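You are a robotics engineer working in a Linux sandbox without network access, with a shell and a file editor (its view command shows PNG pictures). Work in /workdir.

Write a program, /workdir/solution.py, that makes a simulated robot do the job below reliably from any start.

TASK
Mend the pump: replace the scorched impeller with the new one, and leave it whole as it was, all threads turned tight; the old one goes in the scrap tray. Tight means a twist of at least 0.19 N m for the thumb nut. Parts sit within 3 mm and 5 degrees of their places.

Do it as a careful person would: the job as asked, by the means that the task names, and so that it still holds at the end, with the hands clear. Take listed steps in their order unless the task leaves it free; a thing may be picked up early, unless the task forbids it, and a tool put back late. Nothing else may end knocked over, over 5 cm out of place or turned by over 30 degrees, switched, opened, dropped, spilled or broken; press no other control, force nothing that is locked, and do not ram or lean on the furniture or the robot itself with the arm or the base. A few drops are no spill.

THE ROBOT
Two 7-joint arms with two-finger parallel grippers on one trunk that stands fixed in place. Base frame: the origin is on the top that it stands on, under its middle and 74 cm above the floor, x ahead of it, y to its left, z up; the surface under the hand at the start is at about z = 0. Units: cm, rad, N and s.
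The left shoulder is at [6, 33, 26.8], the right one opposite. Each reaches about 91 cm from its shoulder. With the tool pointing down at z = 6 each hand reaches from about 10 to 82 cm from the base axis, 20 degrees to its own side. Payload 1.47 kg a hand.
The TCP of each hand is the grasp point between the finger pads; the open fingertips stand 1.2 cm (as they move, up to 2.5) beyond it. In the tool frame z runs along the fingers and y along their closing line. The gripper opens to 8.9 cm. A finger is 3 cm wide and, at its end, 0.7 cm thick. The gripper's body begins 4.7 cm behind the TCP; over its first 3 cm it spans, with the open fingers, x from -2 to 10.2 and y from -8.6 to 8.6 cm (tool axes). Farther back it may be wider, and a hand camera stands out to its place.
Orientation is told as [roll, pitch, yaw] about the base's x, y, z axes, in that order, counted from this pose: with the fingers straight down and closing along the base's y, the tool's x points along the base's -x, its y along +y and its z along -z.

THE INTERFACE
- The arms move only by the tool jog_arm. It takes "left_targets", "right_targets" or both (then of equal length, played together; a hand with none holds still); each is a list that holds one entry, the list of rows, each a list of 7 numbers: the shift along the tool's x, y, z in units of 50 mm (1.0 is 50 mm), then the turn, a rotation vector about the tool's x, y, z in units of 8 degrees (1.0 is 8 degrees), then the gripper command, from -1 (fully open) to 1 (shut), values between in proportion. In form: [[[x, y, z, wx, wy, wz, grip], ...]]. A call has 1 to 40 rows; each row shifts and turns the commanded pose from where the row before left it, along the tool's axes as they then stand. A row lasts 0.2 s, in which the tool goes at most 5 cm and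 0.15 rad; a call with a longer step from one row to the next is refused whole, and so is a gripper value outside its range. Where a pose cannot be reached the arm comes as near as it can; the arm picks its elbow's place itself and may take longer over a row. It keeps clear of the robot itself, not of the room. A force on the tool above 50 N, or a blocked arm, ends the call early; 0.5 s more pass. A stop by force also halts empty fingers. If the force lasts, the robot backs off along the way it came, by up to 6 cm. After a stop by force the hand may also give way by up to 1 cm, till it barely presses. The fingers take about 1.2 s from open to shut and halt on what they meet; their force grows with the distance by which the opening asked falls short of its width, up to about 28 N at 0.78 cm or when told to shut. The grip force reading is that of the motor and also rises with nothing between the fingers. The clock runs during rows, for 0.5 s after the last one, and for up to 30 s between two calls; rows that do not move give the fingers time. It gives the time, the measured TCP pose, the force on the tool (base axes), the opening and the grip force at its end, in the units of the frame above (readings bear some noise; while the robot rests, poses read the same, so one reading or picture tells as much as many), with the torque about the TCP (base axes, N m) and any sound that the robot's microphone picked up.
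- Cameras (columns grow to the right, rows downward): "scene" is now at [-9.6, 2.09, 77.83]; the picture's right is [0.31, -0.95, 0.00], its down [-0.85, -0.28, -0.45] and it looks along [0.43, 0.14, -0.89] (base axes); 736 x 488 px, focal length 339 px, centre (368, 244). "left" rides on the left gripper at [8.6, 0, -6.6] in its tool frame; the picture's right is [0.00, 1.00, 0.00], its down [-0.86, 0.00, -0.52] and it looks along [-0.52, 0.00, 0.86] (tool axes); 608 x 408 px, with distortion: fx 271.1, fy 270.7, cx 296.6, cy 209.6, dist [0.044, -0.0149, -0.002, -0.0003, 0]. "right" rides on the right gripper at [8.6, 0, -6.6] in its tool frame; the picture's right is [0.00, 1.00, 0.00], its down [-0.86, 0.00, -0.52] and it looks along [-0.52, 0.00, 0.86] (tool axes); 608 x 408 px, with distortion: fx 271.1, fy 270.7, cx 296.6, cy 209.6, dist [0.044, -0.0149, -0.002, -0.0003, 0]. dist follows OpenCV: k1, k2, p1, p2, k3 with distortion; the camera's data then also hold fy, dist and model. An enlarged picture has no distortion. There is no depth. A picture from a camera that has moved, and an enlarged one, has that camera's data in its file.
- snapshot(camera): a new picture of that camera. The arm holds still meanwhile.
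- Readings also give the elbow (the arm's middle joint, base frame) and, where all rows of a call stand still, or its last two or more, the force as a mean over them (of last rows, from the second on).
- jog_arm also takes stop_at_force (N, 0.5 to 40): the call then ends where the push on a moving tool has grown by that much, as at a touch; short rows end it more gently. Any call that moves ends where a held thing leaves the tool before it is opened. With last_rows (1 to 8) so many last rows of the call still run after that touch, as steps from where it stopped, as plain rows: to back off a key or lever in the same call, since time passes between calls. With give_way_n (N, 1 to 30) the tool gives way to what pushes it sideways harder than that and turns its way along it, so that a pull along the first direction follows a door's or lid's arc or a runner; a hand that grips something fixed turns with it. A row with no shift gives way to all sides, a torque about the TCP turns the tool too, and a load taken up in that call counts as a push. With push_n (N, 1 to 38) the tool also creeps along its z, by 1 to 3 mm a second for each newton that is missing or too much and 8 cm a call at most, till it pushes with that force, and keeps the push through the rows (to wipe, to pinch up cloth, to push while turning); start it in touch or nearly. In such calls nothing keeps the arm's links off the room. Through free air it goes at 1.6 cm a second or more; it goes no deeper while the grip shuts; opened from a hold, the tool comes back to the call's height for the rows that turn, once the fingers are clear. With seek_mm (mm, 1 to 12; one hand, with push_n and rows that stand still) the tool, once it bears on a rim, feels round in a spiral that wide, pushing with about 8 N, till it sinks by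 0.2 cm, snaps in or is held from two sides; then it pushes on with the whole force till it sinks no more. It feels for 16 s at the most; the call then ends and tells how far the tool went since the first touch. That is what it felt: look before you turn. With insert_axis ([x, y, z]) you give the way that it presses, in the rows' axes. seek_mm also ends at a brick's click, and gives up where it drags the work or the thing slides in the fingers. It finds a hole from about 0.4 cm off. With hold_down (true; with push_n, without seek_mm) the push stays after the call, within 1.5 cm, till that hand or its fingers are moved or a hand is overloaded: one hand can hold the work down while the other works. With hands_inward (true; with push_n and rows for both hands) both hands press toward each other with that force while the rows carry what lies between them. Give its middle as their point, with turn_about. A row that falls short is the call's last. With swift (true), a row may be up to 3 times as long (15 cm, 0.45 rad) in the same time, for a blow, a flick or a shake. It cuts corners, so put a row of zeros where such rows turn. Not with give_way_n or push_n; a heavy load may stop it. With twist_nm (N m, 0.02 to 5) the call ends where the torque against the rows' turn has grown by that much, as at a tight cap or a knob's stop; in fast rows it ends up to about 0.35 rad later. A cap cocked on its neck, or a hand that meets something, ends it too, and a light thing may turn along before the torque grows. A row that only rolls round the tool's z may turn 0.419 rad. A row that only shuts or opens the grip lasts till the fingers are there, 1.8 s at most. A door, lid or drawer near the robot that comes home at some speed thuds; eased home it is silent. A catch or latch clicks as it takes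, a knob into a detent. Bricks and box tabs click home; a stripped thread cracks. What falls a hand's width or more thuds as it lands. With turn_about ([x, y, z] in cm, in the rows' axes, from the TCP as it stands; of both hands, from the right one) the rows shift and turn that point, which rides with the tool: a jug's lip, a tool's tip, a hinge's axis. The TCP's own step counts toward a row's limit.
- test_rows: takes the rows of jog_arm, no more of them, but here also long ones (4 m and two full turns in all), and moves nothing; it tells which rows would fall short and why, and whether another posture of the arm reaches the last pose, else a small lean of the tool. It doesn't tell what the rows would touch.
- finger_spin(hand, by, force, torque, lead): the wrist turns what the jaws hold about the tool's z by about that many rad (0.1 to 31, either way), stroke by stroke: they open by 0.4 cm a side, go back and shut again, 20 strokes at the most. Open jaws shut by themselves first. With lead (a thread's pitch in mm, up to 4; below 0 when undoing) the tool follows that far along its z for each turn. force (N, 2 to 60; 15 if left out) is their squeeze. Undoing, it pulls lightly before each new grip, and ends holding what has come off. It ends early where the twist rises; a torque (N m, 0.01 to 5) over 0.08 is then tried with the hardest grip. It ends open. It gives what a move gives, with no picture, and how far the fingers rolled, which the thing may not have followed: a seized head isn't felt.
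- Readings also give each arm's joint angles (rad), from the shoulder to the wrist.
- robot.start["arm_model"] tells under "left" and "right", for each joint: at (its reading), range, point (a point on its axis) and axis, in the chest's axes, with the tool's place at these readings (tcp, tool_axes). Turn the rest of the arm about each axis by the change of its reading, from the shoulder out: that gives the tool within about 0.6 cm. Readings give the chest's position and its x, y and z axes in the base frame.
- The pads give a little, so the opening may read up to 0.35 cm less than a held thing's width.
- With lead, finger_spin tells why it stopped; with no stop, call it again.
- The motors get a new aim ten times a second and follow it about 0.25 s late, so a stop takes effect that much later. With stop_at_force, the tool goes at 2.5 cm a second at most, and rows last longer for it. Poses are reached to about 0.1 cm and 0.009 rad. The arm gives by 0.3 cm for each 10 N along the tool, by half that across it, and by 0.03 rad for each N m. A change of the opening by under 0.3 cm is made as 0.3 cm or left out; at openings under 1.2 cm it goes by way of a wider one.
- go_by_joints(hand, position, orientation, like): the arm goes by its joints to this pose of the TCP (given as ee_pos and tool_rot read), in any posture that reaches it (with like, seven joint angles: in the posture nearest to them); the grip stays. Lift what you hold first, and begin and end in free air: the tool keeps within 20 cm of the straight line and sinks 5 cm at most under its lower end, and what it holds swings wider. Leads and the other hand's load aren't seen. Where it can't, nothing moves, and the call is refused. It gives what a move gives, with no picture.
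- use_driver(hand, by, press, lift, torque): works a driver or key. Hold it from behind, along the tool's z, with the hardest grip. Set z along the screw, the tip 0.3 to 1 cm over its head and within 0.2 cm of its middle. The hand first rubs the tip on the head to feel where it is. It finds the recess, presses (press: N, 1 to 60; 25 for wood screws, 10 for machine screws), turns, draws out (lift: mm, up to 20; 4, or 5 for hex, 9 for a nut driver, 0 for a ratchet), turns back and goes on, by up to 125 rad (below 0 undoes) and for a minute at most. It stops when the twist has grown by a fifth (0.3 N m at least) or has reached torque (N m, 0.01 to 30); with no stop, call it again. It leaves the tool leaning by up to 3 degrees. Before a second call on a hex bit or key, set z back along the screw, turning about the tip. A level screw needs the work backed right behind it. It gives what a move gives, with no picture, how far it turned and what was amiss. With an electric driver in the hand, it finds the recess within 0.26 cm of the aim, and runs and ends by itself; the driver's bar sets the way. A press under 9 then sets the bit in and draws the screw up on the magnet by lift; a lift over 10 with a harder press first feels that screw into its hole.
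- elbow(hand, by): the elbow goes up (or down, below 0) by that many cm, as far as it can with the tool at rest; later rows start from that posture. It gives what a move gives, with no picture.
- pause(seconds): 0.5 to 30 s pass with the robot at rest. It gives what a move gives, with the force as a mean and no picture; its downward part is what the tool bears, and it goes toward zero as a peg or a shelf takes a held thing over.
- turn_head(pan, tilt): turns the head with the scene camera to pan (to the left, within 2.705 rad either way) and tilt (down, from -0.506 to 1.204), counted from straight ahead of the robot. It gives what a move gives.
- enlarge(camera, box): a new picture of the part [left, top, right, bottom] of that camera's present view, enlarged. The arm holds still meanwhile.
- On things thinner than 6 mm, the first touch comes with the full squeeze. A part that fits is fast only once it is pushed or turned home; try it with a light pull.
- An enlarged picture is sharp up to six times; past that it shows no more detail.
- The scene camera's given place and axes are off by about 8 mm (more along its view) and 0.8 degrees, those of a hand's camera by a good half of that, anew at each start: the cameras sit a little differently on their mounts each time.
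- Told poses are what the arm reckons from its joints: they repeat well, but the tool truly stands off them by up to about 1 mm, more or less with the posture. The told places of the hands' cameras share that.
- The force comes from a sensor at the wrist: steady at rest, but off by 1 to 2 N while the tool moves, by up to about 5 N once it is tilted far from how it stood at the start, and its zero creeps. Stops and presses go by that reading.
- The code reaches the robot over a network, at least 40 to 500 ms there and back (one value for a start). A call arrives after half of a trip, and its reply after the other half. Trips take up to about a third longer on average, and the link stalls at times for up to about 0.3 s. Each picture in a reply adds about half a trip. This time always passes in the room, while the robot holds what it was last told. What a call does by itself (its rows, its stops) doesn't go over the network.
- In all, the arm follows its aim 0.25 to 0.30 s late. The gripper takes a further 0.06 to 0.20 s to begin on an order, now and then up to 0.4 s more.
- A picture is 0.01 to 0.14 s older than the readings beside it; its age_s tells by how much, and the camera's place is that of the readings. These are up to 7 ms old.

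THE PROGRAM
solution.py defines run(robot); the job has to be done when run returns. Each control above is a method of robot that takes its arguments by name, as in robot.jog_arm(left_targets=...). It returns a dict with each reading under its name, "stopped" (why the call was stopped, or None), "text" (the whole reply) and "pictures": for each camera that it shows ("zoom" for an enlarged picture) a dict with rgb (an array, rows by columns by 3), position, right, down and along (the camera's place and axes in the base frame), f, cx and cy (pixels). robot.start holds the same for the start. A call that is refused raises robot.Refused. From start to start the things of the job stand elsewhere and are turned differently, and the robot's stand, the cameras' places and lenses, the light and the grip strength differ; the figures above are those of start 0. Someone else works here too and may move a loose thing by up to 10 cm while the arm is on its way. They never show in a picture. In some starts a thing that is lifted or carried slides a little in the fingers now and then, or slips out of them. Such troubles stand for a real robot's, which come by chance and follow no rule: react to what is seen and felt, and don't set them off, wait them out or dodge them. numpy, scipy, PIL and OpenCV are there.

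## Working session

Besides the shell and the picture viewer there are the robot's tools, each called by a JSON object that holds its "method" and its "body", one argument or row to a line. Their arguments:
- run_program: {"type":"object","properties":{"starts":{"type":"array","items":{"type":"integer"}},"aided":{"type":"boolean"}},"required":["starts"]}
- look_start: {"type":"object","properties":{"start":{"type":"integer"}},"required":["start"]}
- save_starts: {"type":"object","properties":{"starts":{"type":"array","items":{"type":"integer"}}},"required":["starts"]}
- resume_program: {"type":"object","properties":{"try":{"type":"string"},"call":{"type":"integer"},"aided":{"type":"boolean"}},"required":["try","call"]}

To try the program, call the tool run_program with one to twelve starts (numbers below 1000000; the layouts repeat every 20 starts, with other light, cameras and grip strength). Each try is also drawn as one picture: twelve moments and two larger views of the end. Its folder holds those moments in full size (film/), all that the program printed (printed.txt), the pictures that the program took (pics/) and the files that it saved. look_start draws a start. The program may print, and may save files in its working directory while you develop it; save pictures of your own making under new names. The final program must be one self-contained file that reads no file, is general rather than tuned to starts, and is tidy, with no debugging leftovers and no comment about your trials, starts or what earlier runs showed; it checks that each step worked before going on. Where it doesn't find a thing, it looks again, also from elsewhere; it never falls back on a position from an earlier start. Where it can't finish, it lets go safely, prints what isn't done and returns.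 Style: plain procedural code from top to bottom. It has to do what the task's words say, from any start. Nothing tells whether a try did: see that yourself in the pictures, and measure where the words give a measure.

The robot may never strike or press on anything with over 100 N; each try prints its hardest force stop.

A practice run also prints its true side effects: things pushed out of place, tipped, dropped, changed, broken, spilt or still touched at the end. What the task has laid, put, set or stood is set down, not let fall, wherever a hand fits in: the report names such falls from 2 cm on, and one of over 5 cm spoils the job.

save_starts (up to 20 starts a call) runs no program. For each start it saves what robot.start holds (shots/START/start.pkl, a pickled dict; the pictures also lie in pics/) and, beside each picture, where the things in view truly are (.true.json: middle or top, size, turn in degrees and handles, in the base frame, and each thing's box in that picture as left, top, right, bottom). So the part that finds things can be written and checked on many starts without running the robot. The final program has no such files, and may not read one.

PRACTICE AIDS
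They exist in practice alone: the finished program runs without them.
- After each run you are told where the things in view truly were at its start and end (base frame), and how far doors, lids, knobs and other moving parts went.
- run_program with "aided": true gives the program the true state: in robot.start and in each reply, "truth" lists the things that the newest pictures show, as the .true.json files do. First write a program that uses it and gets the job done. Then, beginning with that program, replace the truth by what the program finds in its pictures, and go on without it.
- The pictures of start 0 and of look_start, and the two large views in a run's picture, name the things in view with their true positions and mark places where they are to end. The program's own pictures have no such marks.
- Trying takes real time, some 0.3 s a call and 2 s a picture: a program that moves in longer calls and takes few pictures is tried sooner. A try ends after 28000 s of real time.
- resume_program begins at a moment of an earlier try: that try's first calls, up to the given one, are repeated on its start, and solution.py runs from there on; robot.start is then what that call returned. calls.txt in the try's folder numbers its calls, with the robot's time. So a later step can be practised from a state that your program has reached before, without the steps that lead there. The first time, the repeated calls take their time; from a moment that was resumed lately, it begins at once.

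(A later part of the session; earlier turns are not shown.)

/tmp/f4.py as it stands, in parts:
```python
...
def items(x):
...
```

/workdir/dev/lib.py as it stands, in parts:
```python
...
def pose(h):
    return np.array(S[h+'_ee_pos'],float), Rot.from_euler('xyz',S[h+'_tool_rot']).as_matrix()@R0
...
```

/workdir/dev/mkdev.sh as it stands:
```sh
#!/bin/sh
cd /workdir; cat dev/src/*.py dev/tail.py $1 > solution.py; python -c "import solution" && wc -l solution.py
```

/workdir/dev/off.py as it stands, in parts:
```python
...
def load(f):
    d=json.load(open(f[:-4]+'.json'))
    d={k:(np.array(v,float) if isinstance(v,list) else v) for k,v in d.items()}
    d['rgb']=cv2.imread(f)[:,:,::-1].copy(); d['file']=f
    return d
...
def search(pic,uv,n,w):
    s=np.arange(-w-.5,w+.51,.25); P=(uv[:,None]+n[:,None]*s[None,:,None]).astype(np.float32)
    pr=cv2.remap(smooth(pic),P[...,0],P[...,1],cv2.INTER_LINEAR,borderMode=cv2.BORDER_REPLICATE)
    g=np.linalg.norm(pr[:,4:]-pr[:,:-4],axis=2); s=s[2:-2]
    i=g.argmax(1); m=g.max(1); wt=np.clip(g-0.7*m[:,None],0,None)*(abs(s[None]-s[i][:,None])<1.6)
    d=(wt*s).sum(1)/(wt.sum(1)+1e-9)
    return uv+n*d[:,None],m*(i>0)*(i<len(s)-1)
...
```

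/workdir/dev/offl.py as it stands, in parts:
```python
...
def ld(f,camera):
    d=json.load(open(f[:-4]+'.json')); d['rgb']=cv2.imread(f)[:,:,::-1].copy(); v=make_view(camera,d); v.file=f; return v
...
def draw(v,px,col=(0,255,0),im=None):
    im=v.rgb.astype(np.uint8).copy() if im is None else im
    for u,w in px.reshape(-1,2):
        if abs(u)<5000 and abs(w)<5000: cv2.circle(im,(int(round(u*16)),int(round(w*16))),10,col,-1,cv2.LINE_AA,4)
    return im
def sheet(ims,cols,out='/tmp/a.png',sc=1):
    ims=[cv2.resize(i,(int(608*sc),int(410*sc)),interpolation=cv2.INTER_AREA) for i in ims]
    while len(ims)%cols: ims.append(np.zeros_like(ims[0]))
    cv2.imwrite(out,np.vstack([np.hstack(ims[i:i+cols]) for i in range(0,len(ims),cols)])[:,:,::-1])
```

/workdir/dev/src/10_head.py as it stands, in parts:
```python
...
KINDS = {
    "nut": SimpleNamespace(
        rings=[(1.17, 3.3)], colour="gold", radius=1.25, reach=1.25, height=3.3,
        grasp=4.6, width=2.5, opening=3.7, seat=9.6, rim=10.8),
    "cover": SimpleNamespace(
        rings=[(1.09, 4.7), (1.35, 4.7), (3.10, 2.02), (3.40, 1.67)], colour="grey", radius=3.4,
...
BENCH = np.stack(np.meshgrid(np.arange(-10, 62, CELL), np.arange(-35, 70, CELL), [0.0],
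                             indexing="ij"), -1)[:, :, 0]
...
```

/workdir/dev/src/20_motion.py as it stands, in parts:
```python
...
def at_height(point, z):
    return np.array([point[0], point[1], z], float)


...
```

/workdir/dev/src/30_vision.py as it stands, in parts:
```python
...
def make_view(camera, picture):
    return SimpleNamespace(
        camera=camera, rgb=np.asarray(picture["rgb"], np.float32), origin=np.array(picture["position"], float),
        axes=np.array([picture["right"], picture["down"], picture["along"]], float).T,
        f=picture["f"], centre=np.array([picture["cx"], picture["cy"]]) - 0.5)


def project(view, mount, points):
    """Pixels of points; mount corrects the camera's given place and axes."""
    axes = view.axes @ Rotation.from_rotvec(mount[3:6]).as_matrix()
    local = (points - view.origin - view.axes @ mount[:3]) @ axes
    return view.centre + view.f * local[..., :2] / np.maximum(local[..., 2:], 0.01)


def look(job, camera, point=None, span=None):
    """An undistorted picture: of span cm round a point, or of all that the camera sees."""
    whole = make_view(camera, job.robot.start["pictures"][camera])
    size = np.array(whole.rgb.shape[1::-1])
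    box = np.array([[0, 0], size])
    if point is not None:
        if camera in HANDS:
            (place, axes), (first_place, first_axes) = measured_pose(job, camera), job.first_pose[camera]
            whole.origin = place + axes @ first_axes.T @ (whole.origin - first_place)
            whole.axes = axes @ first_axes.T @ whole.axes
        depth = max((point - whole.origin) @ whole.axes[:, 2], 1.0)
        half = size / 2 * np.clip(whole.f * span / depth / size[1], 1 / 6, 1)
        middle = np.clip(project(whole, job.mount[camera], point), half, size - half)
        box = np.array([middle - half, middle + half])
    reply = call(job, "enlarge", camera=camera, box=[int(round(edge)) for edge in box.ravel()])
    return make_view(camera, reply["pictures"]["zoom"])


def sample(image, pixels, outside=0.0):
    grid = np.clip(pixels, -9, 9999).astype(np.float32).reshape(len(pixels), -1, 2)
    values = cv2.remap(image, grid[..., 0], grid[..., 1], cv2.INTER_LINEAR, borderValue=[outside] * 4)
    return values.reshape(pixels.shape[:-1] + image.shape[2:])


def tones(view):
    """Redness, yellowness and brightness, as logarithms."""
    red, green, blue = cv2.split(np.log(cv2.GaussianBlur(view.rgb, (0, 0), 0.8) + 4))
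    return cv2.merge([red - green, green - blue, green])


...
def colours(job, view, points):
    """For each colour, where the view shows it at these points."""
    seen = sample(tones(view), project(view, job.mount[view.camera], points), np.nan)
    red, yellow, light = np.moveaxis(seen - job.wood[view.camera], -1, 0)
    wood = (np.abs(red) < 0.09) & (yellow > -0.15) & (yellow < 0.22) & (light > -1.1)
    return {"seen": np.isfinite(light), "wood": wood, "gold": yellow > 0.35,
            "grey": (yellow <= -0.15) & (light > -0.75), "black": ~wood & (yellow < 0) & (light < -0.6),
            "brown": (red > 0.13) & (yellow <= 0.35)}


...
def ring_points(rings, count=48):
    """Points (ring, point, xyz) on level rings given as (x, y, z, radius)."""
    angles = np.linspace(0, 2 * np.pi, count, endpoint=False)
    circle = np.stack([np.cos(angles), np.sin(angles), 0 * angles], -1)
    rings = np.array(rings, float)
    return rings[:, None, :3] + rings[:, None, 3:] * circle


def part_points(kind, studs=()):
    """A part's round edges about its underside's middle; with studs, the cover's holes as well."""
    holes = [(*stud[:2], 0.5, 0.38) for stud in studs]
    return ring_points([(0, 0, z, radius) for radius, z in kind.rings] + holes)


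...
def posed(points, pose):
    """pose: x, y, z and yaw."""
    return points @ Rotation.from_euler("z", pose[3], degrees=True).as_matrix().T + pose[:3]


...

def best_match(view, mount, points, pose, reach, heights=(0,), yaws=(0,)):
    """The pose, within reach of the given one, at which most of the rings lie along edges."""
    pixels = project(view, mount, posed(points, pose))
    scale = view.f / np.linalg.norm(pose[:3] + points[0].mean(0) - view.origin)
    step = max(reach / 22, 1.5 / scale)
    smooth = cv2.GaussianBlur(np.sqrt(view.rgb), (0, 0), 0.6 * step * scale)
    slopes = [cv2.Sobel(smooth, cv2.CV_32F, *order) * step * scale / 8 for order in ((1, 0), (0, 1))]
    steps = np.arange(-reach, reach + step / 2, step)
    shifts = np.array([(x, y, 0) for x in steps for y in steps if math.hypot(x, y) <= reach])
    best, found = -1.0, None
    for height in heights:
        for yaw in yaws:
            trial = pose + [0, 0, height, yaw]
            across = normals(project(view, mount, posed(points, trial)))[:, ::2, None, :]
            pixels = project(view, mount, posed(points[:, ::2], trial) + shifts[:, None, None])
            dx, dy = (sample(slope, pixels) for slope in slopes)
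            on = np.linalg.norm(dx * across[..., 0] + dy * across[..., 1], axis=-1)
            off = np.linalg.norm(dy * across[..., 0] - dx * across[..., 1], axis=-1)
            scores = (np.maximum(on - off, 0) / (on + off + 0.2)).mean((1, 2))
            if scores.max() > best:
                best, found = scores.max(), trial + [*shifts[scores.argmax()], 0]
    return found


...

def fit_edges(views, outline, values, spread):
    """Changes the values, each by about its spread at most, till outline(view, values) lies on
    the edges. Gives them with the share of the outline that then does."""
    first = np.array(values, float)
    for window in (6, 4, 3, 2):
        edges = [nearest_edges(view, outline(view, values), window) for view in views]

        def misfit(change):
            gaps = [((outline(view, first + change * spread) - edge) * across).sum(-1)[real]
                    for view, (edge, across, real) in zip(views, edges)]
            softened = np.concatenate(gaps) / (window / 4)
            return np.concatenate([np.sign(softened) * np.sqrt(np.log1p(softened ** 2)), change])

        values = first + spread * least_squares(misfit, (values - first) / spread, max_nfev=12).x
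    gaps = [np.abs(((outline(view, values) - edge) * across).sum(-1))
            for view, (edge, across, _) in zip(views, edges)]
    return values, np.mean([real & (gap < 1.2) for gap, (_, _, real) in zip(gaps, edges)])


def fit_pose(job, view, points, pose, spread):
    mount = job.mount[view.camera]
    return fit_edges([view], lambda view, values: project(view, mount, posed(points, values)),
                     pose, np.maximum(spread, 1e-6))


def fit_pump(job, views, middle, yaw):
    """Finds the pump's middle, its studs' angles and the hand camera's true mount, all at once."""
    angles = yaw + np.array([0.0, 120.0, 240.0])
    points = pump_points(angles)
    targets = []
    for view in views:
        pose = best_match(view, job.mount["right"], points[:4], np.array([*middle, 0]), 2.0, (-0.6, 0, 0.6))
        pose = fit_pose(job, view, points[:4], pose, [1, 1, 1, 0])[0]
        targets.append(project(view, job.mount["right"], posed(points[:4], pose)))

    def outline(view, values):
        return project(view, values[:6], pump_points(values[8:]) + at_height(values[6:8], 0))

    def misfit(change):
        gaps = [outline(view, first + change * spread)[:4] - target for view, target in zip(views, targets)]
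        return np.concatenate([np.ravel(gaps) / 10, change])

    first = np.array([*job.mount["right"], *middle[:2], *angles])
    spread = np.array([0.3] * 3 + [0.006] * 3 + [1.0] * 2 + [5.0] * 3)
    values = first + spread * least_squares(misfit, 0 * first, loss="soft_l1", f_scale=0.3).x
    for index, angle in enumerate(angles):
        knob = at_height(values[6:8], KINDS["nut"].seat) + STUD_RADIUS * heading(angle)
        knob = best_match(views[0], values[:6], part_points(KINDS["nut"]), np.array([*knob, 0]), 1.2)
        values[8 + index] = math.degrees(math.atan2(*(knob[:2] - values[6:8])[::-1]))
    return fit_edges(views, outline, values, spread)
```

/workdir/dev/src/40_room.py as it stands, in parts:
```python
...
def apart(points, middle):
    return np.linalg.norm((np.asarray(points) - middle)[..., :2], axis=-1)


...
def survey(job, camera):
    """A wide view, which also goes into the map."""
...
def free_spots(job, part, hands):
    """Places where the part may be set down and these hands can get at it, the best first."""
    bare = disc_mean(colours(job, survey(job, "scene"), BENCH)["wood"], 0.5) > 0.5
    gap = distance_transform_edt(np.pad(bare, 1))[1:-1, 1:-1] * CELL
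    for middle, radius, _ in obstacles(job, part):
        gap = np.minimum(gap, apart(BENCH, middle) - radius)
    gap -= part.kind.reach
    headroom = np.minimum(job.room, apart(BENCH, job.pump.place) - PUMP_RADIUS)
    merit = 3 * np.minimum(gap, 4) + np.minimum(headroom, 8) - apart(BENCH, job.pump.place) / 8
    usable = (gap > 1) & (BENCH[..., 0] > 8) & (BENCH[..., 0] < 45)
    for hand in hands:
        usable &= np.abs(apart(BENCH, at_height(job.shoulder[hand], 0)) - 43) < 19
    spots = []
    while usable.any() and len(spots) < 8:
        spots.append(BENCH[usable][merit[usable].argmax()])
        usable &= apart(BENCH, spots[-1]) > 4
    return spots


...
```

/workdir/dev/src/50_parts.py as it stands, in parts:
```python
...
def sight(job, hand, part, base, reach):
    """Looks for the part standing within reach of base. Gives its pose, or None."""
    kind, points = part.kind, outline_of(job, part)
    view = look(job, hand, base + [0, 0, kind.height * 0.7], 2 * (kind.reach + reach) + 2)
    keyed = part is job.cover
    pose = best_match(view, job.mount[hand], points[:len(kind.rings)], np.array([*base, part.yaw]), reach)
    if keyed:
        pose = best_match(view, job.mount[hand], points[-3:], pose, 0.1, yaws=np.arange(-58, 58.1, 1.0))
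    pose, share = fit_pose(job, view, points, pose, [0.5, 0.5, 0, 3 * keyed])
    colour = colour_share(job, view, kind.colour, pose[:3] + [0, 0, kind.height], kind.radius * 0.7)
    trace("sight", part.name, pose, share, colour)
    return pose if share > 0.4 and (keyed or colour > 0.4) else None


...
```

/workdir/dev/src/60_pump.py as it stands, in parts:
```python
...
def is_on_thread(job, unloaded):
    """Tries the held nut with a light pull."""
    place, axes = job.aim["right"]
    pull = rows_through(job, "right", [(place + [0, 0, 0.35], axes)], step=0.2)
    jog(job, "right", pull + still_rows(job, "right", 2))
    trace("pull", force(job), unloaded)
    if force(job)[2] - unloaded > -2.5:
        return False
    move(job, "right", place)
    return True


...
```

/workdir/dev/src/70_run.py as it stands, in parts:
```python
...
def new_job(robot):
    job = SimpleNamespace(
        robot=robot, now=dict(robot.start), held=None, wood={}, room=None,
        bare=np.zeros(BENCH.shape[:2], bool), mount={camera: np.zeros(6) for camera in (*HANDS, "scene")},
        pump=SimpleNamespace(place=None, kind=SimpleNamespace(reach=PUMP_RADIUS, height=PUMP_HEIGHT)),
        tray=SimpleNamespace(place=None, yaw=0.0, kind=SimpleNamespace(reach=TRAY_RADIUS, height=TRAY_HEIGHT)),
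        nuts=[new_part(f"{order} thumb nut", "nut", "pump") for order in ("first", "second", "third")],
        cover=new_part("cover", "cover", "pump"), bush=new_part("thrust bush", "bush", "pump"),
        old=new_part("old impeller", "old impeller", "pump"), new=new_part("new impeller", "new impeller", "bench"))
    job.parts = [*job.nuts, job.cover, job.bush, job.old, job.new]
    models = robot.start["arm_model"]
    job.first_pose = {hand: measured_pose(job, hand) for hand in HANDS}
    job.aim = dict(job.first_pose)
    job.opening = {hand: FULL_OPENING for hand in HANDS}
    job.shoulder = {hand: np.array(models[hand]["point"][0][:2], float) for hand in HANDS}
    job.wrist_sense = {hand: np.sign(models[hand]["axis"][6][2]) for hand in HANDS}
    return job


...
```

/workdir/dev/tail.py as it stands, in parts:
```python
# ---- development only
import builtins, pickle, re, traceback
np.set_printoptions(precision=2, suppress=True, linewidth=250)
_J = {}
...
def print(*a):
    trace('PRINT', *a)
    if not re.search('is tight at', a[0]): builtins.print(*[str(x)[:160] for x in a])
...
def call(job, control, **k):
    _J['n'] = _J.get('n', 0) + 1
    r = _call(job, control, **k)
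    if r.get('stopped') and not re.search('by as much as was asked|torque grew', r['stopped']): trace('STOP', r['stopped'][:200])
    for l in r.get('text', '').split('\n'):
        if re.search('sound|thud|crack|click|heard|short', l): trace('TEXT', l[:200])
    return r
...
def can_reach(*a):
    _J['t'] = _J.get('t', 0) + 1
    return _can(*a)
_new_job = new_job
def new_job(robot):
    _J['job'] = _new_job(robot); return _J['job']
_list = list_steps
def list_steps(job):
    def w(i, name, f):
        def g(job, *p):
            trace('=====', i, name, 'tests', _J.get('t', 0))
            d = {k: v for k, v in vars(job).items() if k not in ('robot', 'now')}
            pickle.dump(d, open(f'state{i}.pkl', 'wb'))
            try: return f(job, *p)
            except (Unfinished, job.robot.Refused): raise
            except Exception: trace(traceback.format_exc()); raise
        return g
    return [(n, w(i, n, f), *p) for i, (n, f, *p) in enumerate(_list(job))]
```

```bash
cd /workdir; ls runs/019_start122/pics | grep png | tr '\n' ' '; cat > /tmp/v2.py <<'E'
exec(open('/workdir/dev/offl.py').read())
np.set_printoptions(precision=2,suppress=True,linewidth=200)
d='/workdir/runs/019_start122/'
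job=SimpleNamespace(**pickle.load(open(d+'state5.pkl','rb')))
fs=sorted(glob.glob(d+'pics/*zoom.png'))
ims=[]
for f,k,p in ((fs[-1],'bush',[28.41,8.02,10.28]),(fs[-6],'nut',[30.02,-7.17,0]),(fs[-2],'cover',[43.41,-13.49,0])):
    v=ld(f,'right'); K=KINDS[k]
    ims.append(draw(v,project(v,job.mount['right'],part_points(K)+p)))
    pts=ring_points([(p[0],p[1],p[2]+K.height,K.radius*s) for s in (.3,.5,.7)],24)
    t=sample(tones(v),project(v,job.mount['right'],pts))-job.wood['right']; print(k,np.median(t,1), np.median(tones(v).reshape(-1,3),0)-job.wood['right'])
o=np.clip(job.room*12+128,0,255).astype(np.uint8)[::-1,::-1]; o=cv2.cvtColor(o,cv2.COLOR_GRAY2RGB); o[~job.bare[::-1,::-1],0]=255
ims.append(o); sheet(ims,2)
E
python /tmp/v2.py
```

```text
000_left.png 000_right.png 000_scene.png 005_zoom.png 008_zoom.png 010_zoom.png 012_zoom.png 015_zoom.png 017_zoom.png 020_zoom.png 021_zoom.png 089_zoom.png 098_zoom.png 160_zoom.png 168_zoom.png 228_zoom.png 237_zoom.png 240_zoom.png 245_zoom.png 252_zoom.png 256_zoom.png bush [[-0.16 -0.25  0.19]
 [-0.19 -0.32 -0.41]
 [-0.2  -0.33 -0.38]] [-0.01 -0.09 -0.21]
nut [[ 0.   -0.02 -0.23]
 [ 0.01 -0.02 -0.27]
 [ 0.02 -0.02 -0.3 ]] [ 0.01 -0.02  0.01]
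cover [[-0.14 -0.25 -0.61]
 [-0.18 -0.3   0.  ]
 [-0.16 -0.26  0.04]] [-0.02 -0.05 -0.05]
```

View /tmp/a.png

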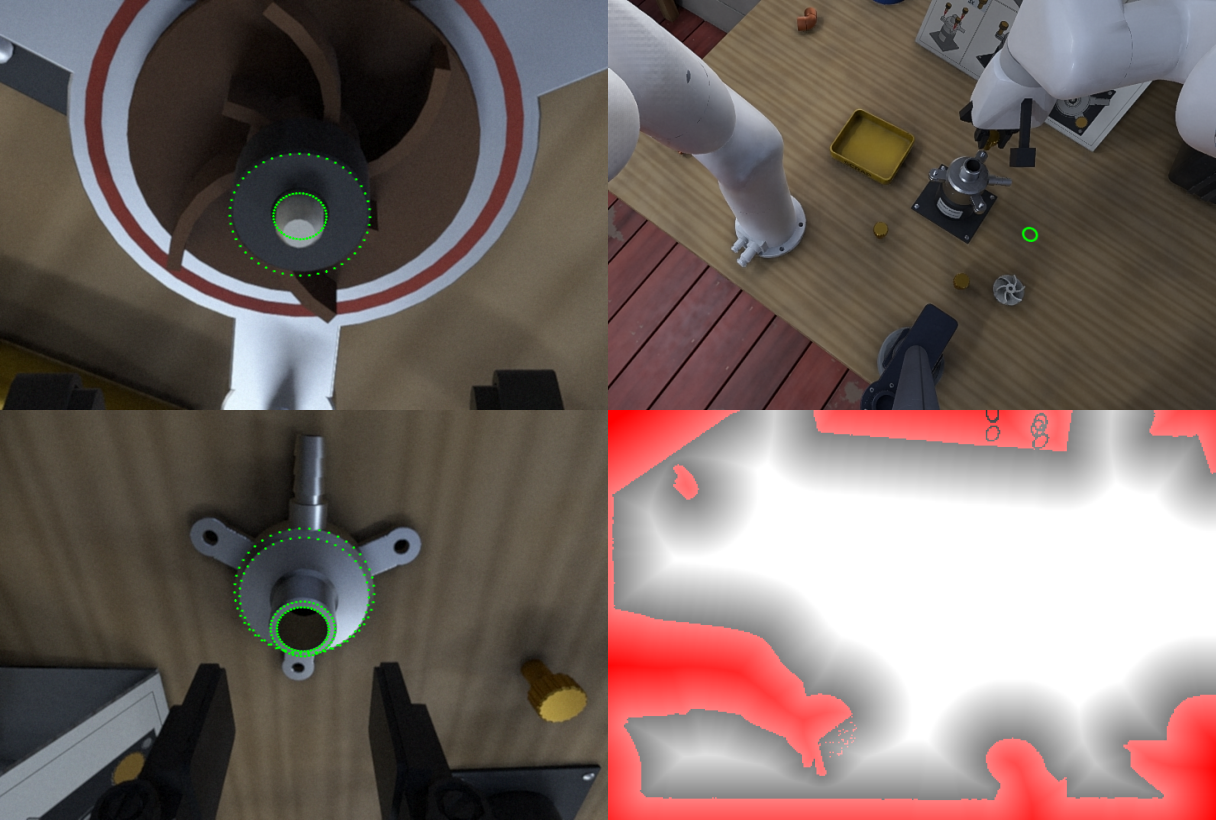

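```bash
cd /workdir/dev/src; python - <<'E'
p='30_vision.py'; s=open(p).read()
s=s.replace('''    whole = make_view(camera, job.robot.start["pictures"][camera])
''','''    whole = SimpleNamespace(**vars(job.first_view[camera]))
''')
s=s.replace('''    wood = (np.abs(red) < 0.09) & (yellow > -0.15) & (yellow < 0.22) & (light > -1.1)
    return {"seen": np.isfinite(light), "wood": wood, "gold": yellow > 0.35,
            "grey": (yellow <= -0.15) & (light > -0.75), "black": ~wood & (yellow < 0) & (light < -0.6),
            "brown": (red > 0.13) & (yellow <= 0.35)}
''','''    return {"wood": (np.abs(red) < 0.09) & (yellow > -0.15) & (yellow < 0.22) & (light > -1.2),
            "grey": (yellow < -0.13) & (red < 0.03) & (light > -0.9),
            "black": (yellow < -0.1) & (red < 0.03) & (light < 0),
            "brown": (red > 0.11) & (yellow < 0.35),
            "gold": yellow > 0.35}
''')
s=s.replace('''    pixels = project(view, mount, posed(points, pose))
    scale = view.f / np.linalg.norm(pose[:3] + points[0].mean(0) - view.origin)
''','''    scale = pixels_per_cm(view, pose[:3] + points[0].mean(0))
''')
s=s.replace('''def best_match(''','''def pixels_per_cm(view, point):
    return view.f / ((point - view.origin) @ view.axes[:, 2])


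def best_match(''')
s=s.replace('''def fit_edges(views, outline, values, spread):''','''def fit_edges(views, outline, values, spread, scale):''')
s=s.replace('''    for window in (6, 4, 3, 2):
''','''    for window in np.maximum(np.array([0.13, 0.1, 0.08]) * scale, [3, 2.5, 2]):
''')
s=s.replace("real & (gap < 1.2)","real & (gap < 0.6 * window)")
s=s.replace('''                     pose, np.maximum(spread, 1e-6))''','''                     pose, np.maximum(spread, 1e-6), pixels_per_cm(view, pose[:3] + points[0].mean(0)))''')
s=s.replace('''    return fit_edges(views, outline, values, spread)''','''    return fit_edges(views, outline, values, spread, pixels_per_cm(views[-1], at_height(middle, 12)))''')
open(p,'w').write(s)
p='70_run.py'; s=open(p).read()
s=s.replace('''    job.aim = dict''','''    job.first_view = {camera: make_view(camera, picture) for camera, picture in robot.start["pictures"].items()}
    job.aim = dict''')
open(p,'w').write(s)
p='40_room.py'; s=open(p).read()
s=s.replace("apart(BENCH, job.pump.place) / 8","apart(BENCH, job.pump.place) / 5")
open(p,'w').write(s)
p='../tail.py'; s=open(p).read()
s=s.replace("""    _J['t'] = _J.get('t', 0) + 1
""","""    _J['t'] = _J.get('t', 0) + 1; _J['n'] = _J.get('n', 0) + 1
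""")
s=s.replace("""            d = {k: v for k, v in vars(job).items() if k not in ('robot', 'now')}
            pickle.dump(d, open(f'state{i}.pkl', 'wb'))
""","""            d = {k: v for k, v in vars(job).items() if k != 'robot'}
            d['now'] = {k: v for k, v in job.now.items() if k != 'pictures'}; d['n'] = _J.get('n', 0)
            d['first_view'] = {c: SimpleNamespace(**{**vars(v), 'rgb': np.zeros(v.rgb.shape[:2], bool)}) for c, v in job.first_view.items()}
            open(f'state{i}.pkl', 'wb').write(zlib.compress(pickle.dumps(d)))
""").replace("import builtins,","import zlib, base64, builtins,")
s=s.replace("""    _J['job'] = _new_job(robot); return _J['job']
""","""    if 'RESUME' in globals():
        d = pickle.loads(zlib.decompress(base64.b64decode(RESUME[1]))); _J['n'] = d.pop('n')
        _J['job'] = SimpleNamespace(robot=robot, **d)
    else: _J['job'] = _new_job(robot)
    return _J['job']
""")
s=s.replace("""enumerate(_list(job))]""","""enumerate(_list(job))][RESUME[0] if 'RESUME' in globals() else 0:globals().get('UNTIL', 99)]""")
s=s.replace("""if re.search('sound|thud""","""if re.search('sound|thud""")
s+='''_look = look
def look(*a):
    v = _look(*a); _J['pic'] = _J['n']; return v
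'''
open(p,'w').write(s)
E
cat > ../resume.sh <<'E'
#!/bin/sh
# resume.sh rundir step [until]
cd /workdir; python - "$@" <<'P' > /tmp/res.py
import sys,base64,zlib,pickle
b=open(f'/workdir/runs/{sys.argv[1]}/state{sys.argv[2]}.pkl','rb').read()
print(f'RESUME=({sys.argv[2]},{base64.b64encode(b)!r})')
if len(sys.argv)>3: print('UNTIL='+sys.argv[3])
print('resume at call',pickle.loads(zlib.decompress(b))['n'],file=sys.stderr)
P
dev/mkdev.sh /tmp/res.py
E
chmod +x ../resume.sh; cat >> ../offl.py <<'E'
import zlib
def state(run,i):
    d=glob.glob(f'/workdir/runs/{run}*')[0]; return SimpleNamespace(**pickle.loads(zlib.decompress(open(f'{d}/state{i}.pkl','rb').read())))
def pic(run,n,camera='right'): return ld(glob.glob(f'/workdir/runs/{run}*/pics/{n:03d}_zoom.png')[0],camera)
def trace(*a): print(*a)
np.set_printoptions(precision=2,suppress=True,linewidth=200)
E
../mkdev.sh; python /tmp/v1.py | grep -v pump | cut -c1-130; grep -E 'undone|\] pull' /workdir/runs/019_start122/log.txt | head -8
```

```text
1210 solution.py
     [-0.07   0.092  0.868  0.    -0.002 -0.   ] [-0.06 -0.07] [ 115.006 -125.258    0.16 ] 0.72 [0.251 0.343 4.565] 1.6
     [ 0.046 -0.227 -0.058 -0.001  0.002 -0.002] [-0.054 -0.02 ] [ 114.848 -125.031    0.079] 0.73 [0.198 0.249 4.652] 1.0
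     [ 0.108 -0.031 -0.098  0.007 -0.003 -0.008] [-0.041  0.101] [ 115.237 -124.92     0.393] 0.73 [0.204 0.291 4.676] 1.0
     [-0.623  0.067  1.011  0.001  0.003  0.009] [-0.02  -0.062] [ 115.154 -125.279    0.028] 0.72 [0.195 0.334 4.368] 1.4
     [-0.093  0.65   0.013  0.     0.    -0.001] [0.037 0.045] [ 114.859 -125.415   -0.114] 0.71 [0.198 0.314 4.376] 1.2
     [-0.24  -0.009  0.1   -0.006  0.001  0.009] [-0.062  0.041] [ 115.169 -125.441   -0.116] 0.75 [0.227 0.32  4.571] 1.3
     [-0.191 -0.297 -0.482  0.003 -0.01   0.006] [-0.03 -0.1 ] [ 114.966 -125.595   -0.014] 0.74 [0.142 0.215 4.784] 1.0
     [ 0.182 -0.409  0.07   0.001 -0.004 -0.002] [-0.091  0.001] [ 115.271 -124.816    0.228] 0.78 [0.198 0.288 4.392] 1.1
     [ 0.438 -0.241  0.302 -0.004 -0.006 -0.004] [-0.042 -0.057] [ 115.031 -125.098   -0.106] 0.75 [0.179 0.328 4.507] 1.1
     [ 0.245 -0.655 -0.129  0.004  0.006 -0.005] [ 0.027 -0.098] [ 114.892 -125.44    -0.2  ] 0.75 [0.216 0.316 4.371] 1.2
[22 41s] pull [ 2.2  3.  -3.8] 0.3
[27 53s] pull [ 2.1  2.4 -3.7] 0.1
[32 64s] pull [ 2.3  3.4 -6.5] 0.3
[37 76s] pull [ 3.6  4.7 -5.1] 0.2
[42 87s] pull [ 4.5  5.4 -5.1] 0.3
[47 99s] pull [ 3.9  4.9 -4.5] 0.3
[52 111s] pull [-1.7 -1.4 -1.7] 0.1
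[53 114s] undone first thumb nut 6.22
```

{"method": "run_program", "body": {
  "starts": [122,124]
}}

```text
start 122: the program ran to its end; ended at 393 s after 233 calls; force stops 0; side effects: none; picture: runs/020_start122/film.png
truly, at the start (base frame, cm): new impeller middle [18.8, -7.3, 1.8], turned -146.0 degrees; thrust bush middle [28.5, 8.0, 10.8], turned -90.0 degrees; pump cover middle [29.6, 7.5, 11.4], turned -90.0 degrees; thumb nut middle [33.7, 8.0, 11.3], turned -90.0 degrees; thumb nut middle [26.3, 12.7, 11.3], turned -90.0 degrees; thumb nut middle [25.5, 3.7, 11.3], turned -90.0 degrees; scrap top [29.0, 26.5, 0.4], turned -86.0 degrees; copper elbow middle [46.5, 55.0, 1.4], turned 130.0 degrees; pump leaflet middle [63.7, 11.9, 13.3], turned -94.0 degrees; masking tape middle [66.0, 47.0, 1.3], turned -65.0 degrees; scrap tray middle [29.0, 26.5, 1.3], turned -86.0 degrees
truly, at the end (base frame, cm): new impeller middle [18.8, -7.3, 1.8], turned -146.0 degrees; thrust bush middle [15.6, -0.3, 0.5], turned -50.0 degrees; pump cover middle [44.3, -14.4, 2.4], turned -123.0 degrees; thumb nut middle [30.0, -7.2, 1.7], turned 47.0 degrees; thumb nut middle [16.2, 17.2, 1.7], turned -84.0 degrees; thumb nut middle [13.3, 10.0, 1.7], turned -67.0 degrees; scorched impeller middle [28.5, 8.0, 8.4], turned -90.0 degrees; scrap top [29.0, 26.5, 0.4], turned -86.0 degrees; tool box lid middle [65.4, -41.0, 16.7], turned to -0.0 degrees (shut 0.0, open 105.0); chiller plate middle [35.5, -46.4, 1.5], turned 0.0 degrees; chiller plate middle [35.5, -54.6, 1.5], turned 0.0 degrees; tool box middle [65.5, -41.0, 6.2], turned -88.0 degrees
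truly, parts that move: tool box lid turns from 0 (shut) to 105 (open) degrees: -0 at the start, -0 to -0 on the way, -0 at the end
Stopped: the old impeller could not be taken off the pump. Not done: lay the old impeller in the scrap tray; fit the new impeller; fit the thrust bush; fit the

start 124: the program crashed; ended at 441 s after 269 calls; force stops 0; side effects: none; picture: runs/020_start124/film.png
truly, at the start (base frame, cm): new impeller middle [23.8, 3.8, 1.8], turned 110.0 degrees; pump cover middle [24.6, 22.5, 11.4], turned -90.0 degrees; thumb nut middle [28.7, 23.0, 11.3], turned -90.0 degrees; thumb nut middle [21.3, 27.7, 11.3], turned -90.0 degrees; thumb nut middle [20.5, 18.7, 11.3], turned -90.0 degrees; pump leaflet middle [48.8, 25.9, 13.3], turned -84.0 degrees; scrap tray middle [22.1, 46.8, 1.3], turned -115.0 degrees; copper elbow middle [41.5, 70.0, 1.4], turned 130.0 degrees; tool box lid middle [60.4, -26.0, 16.7], turned to -0.0 degrees (shut 0.0, open 105.0); masking tape middle [61.0, 62.0, 1.3], turned -65.0 degrees
truly, at the end (base frame, cm): new impeller middle [23.8, 3.8, 1.8], turned 110.0 degrees; thrust bush middle [10.7, 12.0, 0.5], turned -127.0 degrees; pump cover middle [37.3, -6.1, 2.4], turned -120.0 degrees; thumb nut middle [9.1, 18.2, 1.7], turned 1.0 degrees; thumb nut middle [31.7, 9.9, 1.7], turned -108.0 degrees; thumb nut middle [16.3, 9.5, 1.7], turned -17.0 degrees; scorched impeller middle [16.9, -1.2, 1.8], turned -32.0 degrees; scrap top [22.1, 46.8, 0.4], turned -115.0 degrees; tool box lid middle [60.4, -26.0, 16.7], turned to -0.0 degrees (shut 0.0, open 105.0); chiller plate middle [30.5, -31.4, 1.5], turned 0.0 degrees; chiller plate middle [30.5, -39.6, 1.5], turned 0.0 degrees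; plate rest middle [30.5, -43.7, 0.6], turned -90.0 degrees; tool box middle [60.5, -26.0, 6.2], turned -88.0 degrees; pump leaflet middle [48.8, 25.9, 13.3], turned -84.0 degrees
truly, parts that move: tool box lid turns from 0 (shut) to 105 (open) degrees: -0 at the start, -0 to -0 on the way, -0 at the end
Traceback (most recent call last):
  File "solution.py", line 1155, in run
    step(job, *parts)
    ~~~~^^^^^^^^^^^^^
  File "solution.py", line 1203, in g
    try: return f(job, *p)
                ~^^^^^^^^^
  File "solution.py", line 1064, in scrap
    take_from_bench(job, part, "left" if hand == "right" else "right")
    ~~~~~~~~~~~~~~~^^^^^^^^^^^^^^^^^^^^^^^^^^^^^^^^^^^^^^^^^^^^^^^^^^^
  File "solution.py", line 694, in take_from_bench
    hand = locate(job, part, wanted)
  File "solution.py", line 639, in locate
    pose = sight(job, hand, part, guess, 2.5)
  File "solution.py", line 598, in sight
    colour = colour_share(job, view, kind.colour, pose[:3] + [0, 0, kind.height], kind.radius * 0.7)
  File "solution.py", line 284, in colour_share
    return colours(job, view, points)[colour].mean()
           ~~~~~~~^^^^^^^^^^^^^^^^^^^
  File "solution.py", line 264, in colours
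    red, yellow, light = np.moveaxis(seen - job.wood[view.camera], -1, 0)
                                            ~~~~~~~~^^^^^^^^^^^^^
KeyError: 'left'
```

```bash
cd /workdir; for d in runs/020_*; do echo $d; sed -n '/===== 5/,$p' $d/log.txt | grep -v -E '\] (pull|run \[)' | cut -c1-180 | head -70; done
```

```text
runs/020_start122
[215 363s] ===== 5 take off the thrust bush tests 56
[218 366s] sight thrust bush [28.41  8.01 10.28  0.  ] 0.65 0.69
[229 386s] sight thrust bush [15.51 -0.29 -0.   42.13] 0.92 0.94
[229 386s] ===== 6 lay the old impeller in the scrap tray tests 58
[232 388s] sight old impeller [28.42  7.99  6.55  0.  ] 0.72 0.35
[232 388s] PRINT Stopped: the old impeller could not be taken off the pump. Not done: lay the old impeller in the scrap tray; fit the new impeller; fit the thrust bush; fit the cov
runs/020_start124
[229 361s] ===== 5 take off the thrust bush tests 56
[232 364s] sight thrust bush [23.51 22.9  10.28  0.  ] 0.65 0.74
[243 383s] sight thrust bush [ 10.67  11.91  -0.   -33.83] 0.93 0.93
[243 383s] ===== 6 lay the old impeller in the scrap tray tests 58
[253 399s] sight old impeller [23.63 22.77  6.55 -0.  ] 0.78 0.74
[264 421s] sight old impeller [17.   -1.29  0.   58.38] 0.9 0.86
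[269 440s] Traceback (most recent call last):
  File "solution.py", line 1203, in g
    try: return f(job, *p)
                ~^^^^^^^^^
  File "solution.py", line 1064, in scrap
    take_from_bench(job, part, "left" if hand == "right" else "right")
    ~~~~~~~~~~~~~~~^^^^^^^^^^^^^^^^^^^^^^^^^^^^^^^^^^^^^^^^^^^^^^^^^^^
  File "solution.py", line 694, in take_from_bench
    hand = locate(job, part, wanted)
  File "solution.py", line 639, in locate
    pose = sight(job, hand, part, guess, 2.5)
  File "solution.py", line 598, in sight
    colour = colour_share(job, view, kind.colour, pose[:3] + [0, 0, kind.height], kind.radius * 0.7)
  File "solution.py", line 284, in colour_share
    return colours(job, view, points)[colour].mean()
           ~~~~~~~^^^^^^^^^^^^^^^^^^^
  File "solution.py", line 264, in colours
    red, yellow, light = np.moveaxis(seen - job.wood[view.camera], -1, 0)
                                            ~~~~~~~~^^^^^^^^^^^^^
KeyError: 'left'
```

```bash
cd /workdir/dev/src; python - <<'E'
p='30_vision.py'; s=open(p).read()
s=s.replace('"brown": (red > 0.11)','"brown": (red > 0.09)')
open(p,'w').write(s)
p='50_parts.py'; s=open(p).read()
s=s.replace("(keyed or colour > 0.4)","(keyed or colour > 0.25)")
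s=s.replace('''        pose = sight(job, hand, part, guess, 2.5)
''','''        if hand not in job.wood:
            survey(job, hand)
        pose = sight(job, hand, part, guess, 2.5)
''')
open(p,'w').write(s)
p='60_pump.py'; s=open(p).read()
s=s.replace("[0, 0, 0.35], axes)], step=0.2)","[0, 0, 0.45], axes)], step=0.25)").replace("unloaded > -2.5:","unloaded > -3.5:")
open(p,'w').write(s)
E
../resume.sh 020_start124 6; cat /workdir/runs/020_start124/calls.txt | sed -n '241,245p'
```

```text
1213 solution.py
241 381.7 s jog_arm
242 382.9 s jog_arm
243 382.9 s enlarge
244 383.1 s enlarge
245 383.3 s test_rowsresume at call 243
```

{"method": "resume_program", "body": {
  "try": "020_start124",
  "call": 243
}}

```text
start 124: the program crashed; ended at 489 s after 57 calls; force stops 0; side effects: wp impeller is still touched; picture: runs/021_start124/film.png
truly, at the start (base frame, cm): new impeller middle [23.8, 3.8, 1.8], turned 110.0 degrees; pump cover middle [24.6, 22.5, 11.4], turned -90.0 degrees; thumb nut middle [28.7, 23.0, 11.3], turned -90.0 degrees; thumb nut middle [21.3, 27.7, 11.3], turned -90.0 degrees; thumb nut middle [20.5, 18.7, 11.3], turned -90.0 degrees; pump leaflet middle [48.8, 25.9, 13.3], turned -84.0 degrees; scrap tray middle [22.1, 46.8, 1.3], turned -115.0 degrees; copper elbow middle [41.5, 70.0, 1.4], turned 130.0 degrees; tool box lid middle [60.4, -26.0, 16.7], turned to -0.0 degrees (shut 0.0, open 105.0); masking tape middle [61.0, 62.0, 1.3], turned -65.0 degrees
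truly, at the end (base frame, cm): new impeller middle [23.7, 23.0, 16.6], turned 118.0 degrees; thrust bush middle [10.7, 12.0, 0.5], turned -127.0 degrees; pump cover middle [37.3, -6.1, 2.4], turned -120.0 degrees; thumb nut middle [9.1, 18.2, 1.7], turned 1.0 degrees; thumb nut middle [31.7, 9.9, 1.7], turned -108.0 degrees; thumb nut middle [16.3, 9.5, 1.7], turned -17.0 degrees; scorched impeller middle [21.5, 47.1, 2.2], turned 66.0 degrees; scrap top [22.1, 46.8, 0.4], turned -115.0 degrees; pump leaflet middle [48.8, 25.9, 13.3], turned -84.0 degrees; scrap tray middle [22.1, 46.8, 1.3], turned -115.0 degrees
truly, parts that move: tool box lid turns from 0 (shut) to 105 (open) degrees: -0 at the start, -0 to -0 on the way, -0 at the end
Traceback (most recent call last):
  File "solution.py", line 1157, in run
    step(job, *parts)
    ~~~~^^^^^^^^^^^^^
  File "solution.py", line 1205, in g
    try: return f(job, *p)
                ~^^^^^^^^^
  File "solution.py", line 905, in refit
    if yaw is not None and slide_on(job, part, yaw, part.kind.seat):
                           ~~~~~~~~^^^^^^^^^^^^^^^^^^^^^^^^^^^^^^^^
  File "solution.py", line 876, in slide_on
    if not still_holds(job, "right", part) or not measure_hold(job, part):
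                                                  ~~~~~~~~~~~~^^^^^^^^^^^
  File "solution.py", line 848, in measure_hold
    pose = best_match(view, job.mount["right"], points, np.array([*base, yaw + part.turn]), 0.01,
  File "solution.py", line 381, in best_match
    pixels = project(view, mount, posed(points[:, ::2], trial) + shifts[:, None, None])
                                  ~~~~~~~~~~~~~~~~~~~~~~~~~~~~~^~~~~~~~~~~~~~~~~~~~~~~
ValueError: operands could not be broadcast together with shapes (3,24,3) (0,1,1)
```

```bash
cd /workdir; for d in runs/021_*; do echo $d; cat $d/log.txt | grep -v -E '\] (pull|run \[)' | cut -c1-180 | head -90; done
```

```text
runs/021_start124
[243 383s] ===== 6 lay the old impeller in the scrap tray tests 0
[253 399s] sight old impeller [23.58 22.94  6.55 -0.  ] 0.71 0.81
[264 421s] sight old impeller [17.05 -1.28 -0.   58.49] 0.9 0.96
[270 439s] sight old impeller [16.23 -1.71  0.   58.49] 0.9 0.76
[273 441s] sight old impeller [16.38 -1.91  0.   58.49] 0.85 0.76
[279 453s] tray left (array([22.24, 46.37,  0.4 ]), -215.53436454694645, 0) 1.0
[286 464s] in tray (array([22.7 , 46.43,  0.  ]), 65.224853515625) [array([22.  , 46.75,  0.  ])]
[286 464s] ===== 7 fit the new impeller tests 7
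[291 478s] sight new impeller [23.81  3.72  0.    0.  ] 0.92 1.0
[294 480s] sight new impeller [23.77  3.72  0.    0.  ] 0.9 0.99
[300 488s] Traceback (most recent call last):
  File "solution.py", line 1205, in g
    try: return f(job, *p)
                ~^^^^^^^^^
  File "solution.py", line 905, in refit
    if yaw is not None and slide_on(job, part, yaw, part.kind.seat):
                           ~~~~~~~~^^^^^^^^^^^^^^^^^^^^^^^^^^^^^^^^
  File "solution.py", line 876, in slide_on
    if not still_holds(job, "right", part) or not measure_hold(job, part):
                                                  ~~~~~~~~~~~~^^^^^^^^^^^
  File "solution.py", line 848, in measure_hold
    pose = best_match(view, job.mount["right"], points, np.array([*base, yaw + part.turn]), 0.01,
                      heights=np.arange(-1.2, 0.41, 0.04))
  File "solution.py", line 381, in best_match
    pixels = project(view, mount, posed(points[:, ::2], trial) + shifts[:, None, None])
                                  ~~~~~~~~~~~~~~~~~~~~~~~~~~~~~^~~~~~~~~~~~~~~~~~~~~~~
ValueError: operands could not be broadcast together with shapes (3,24,3) (0,1,1) 
```

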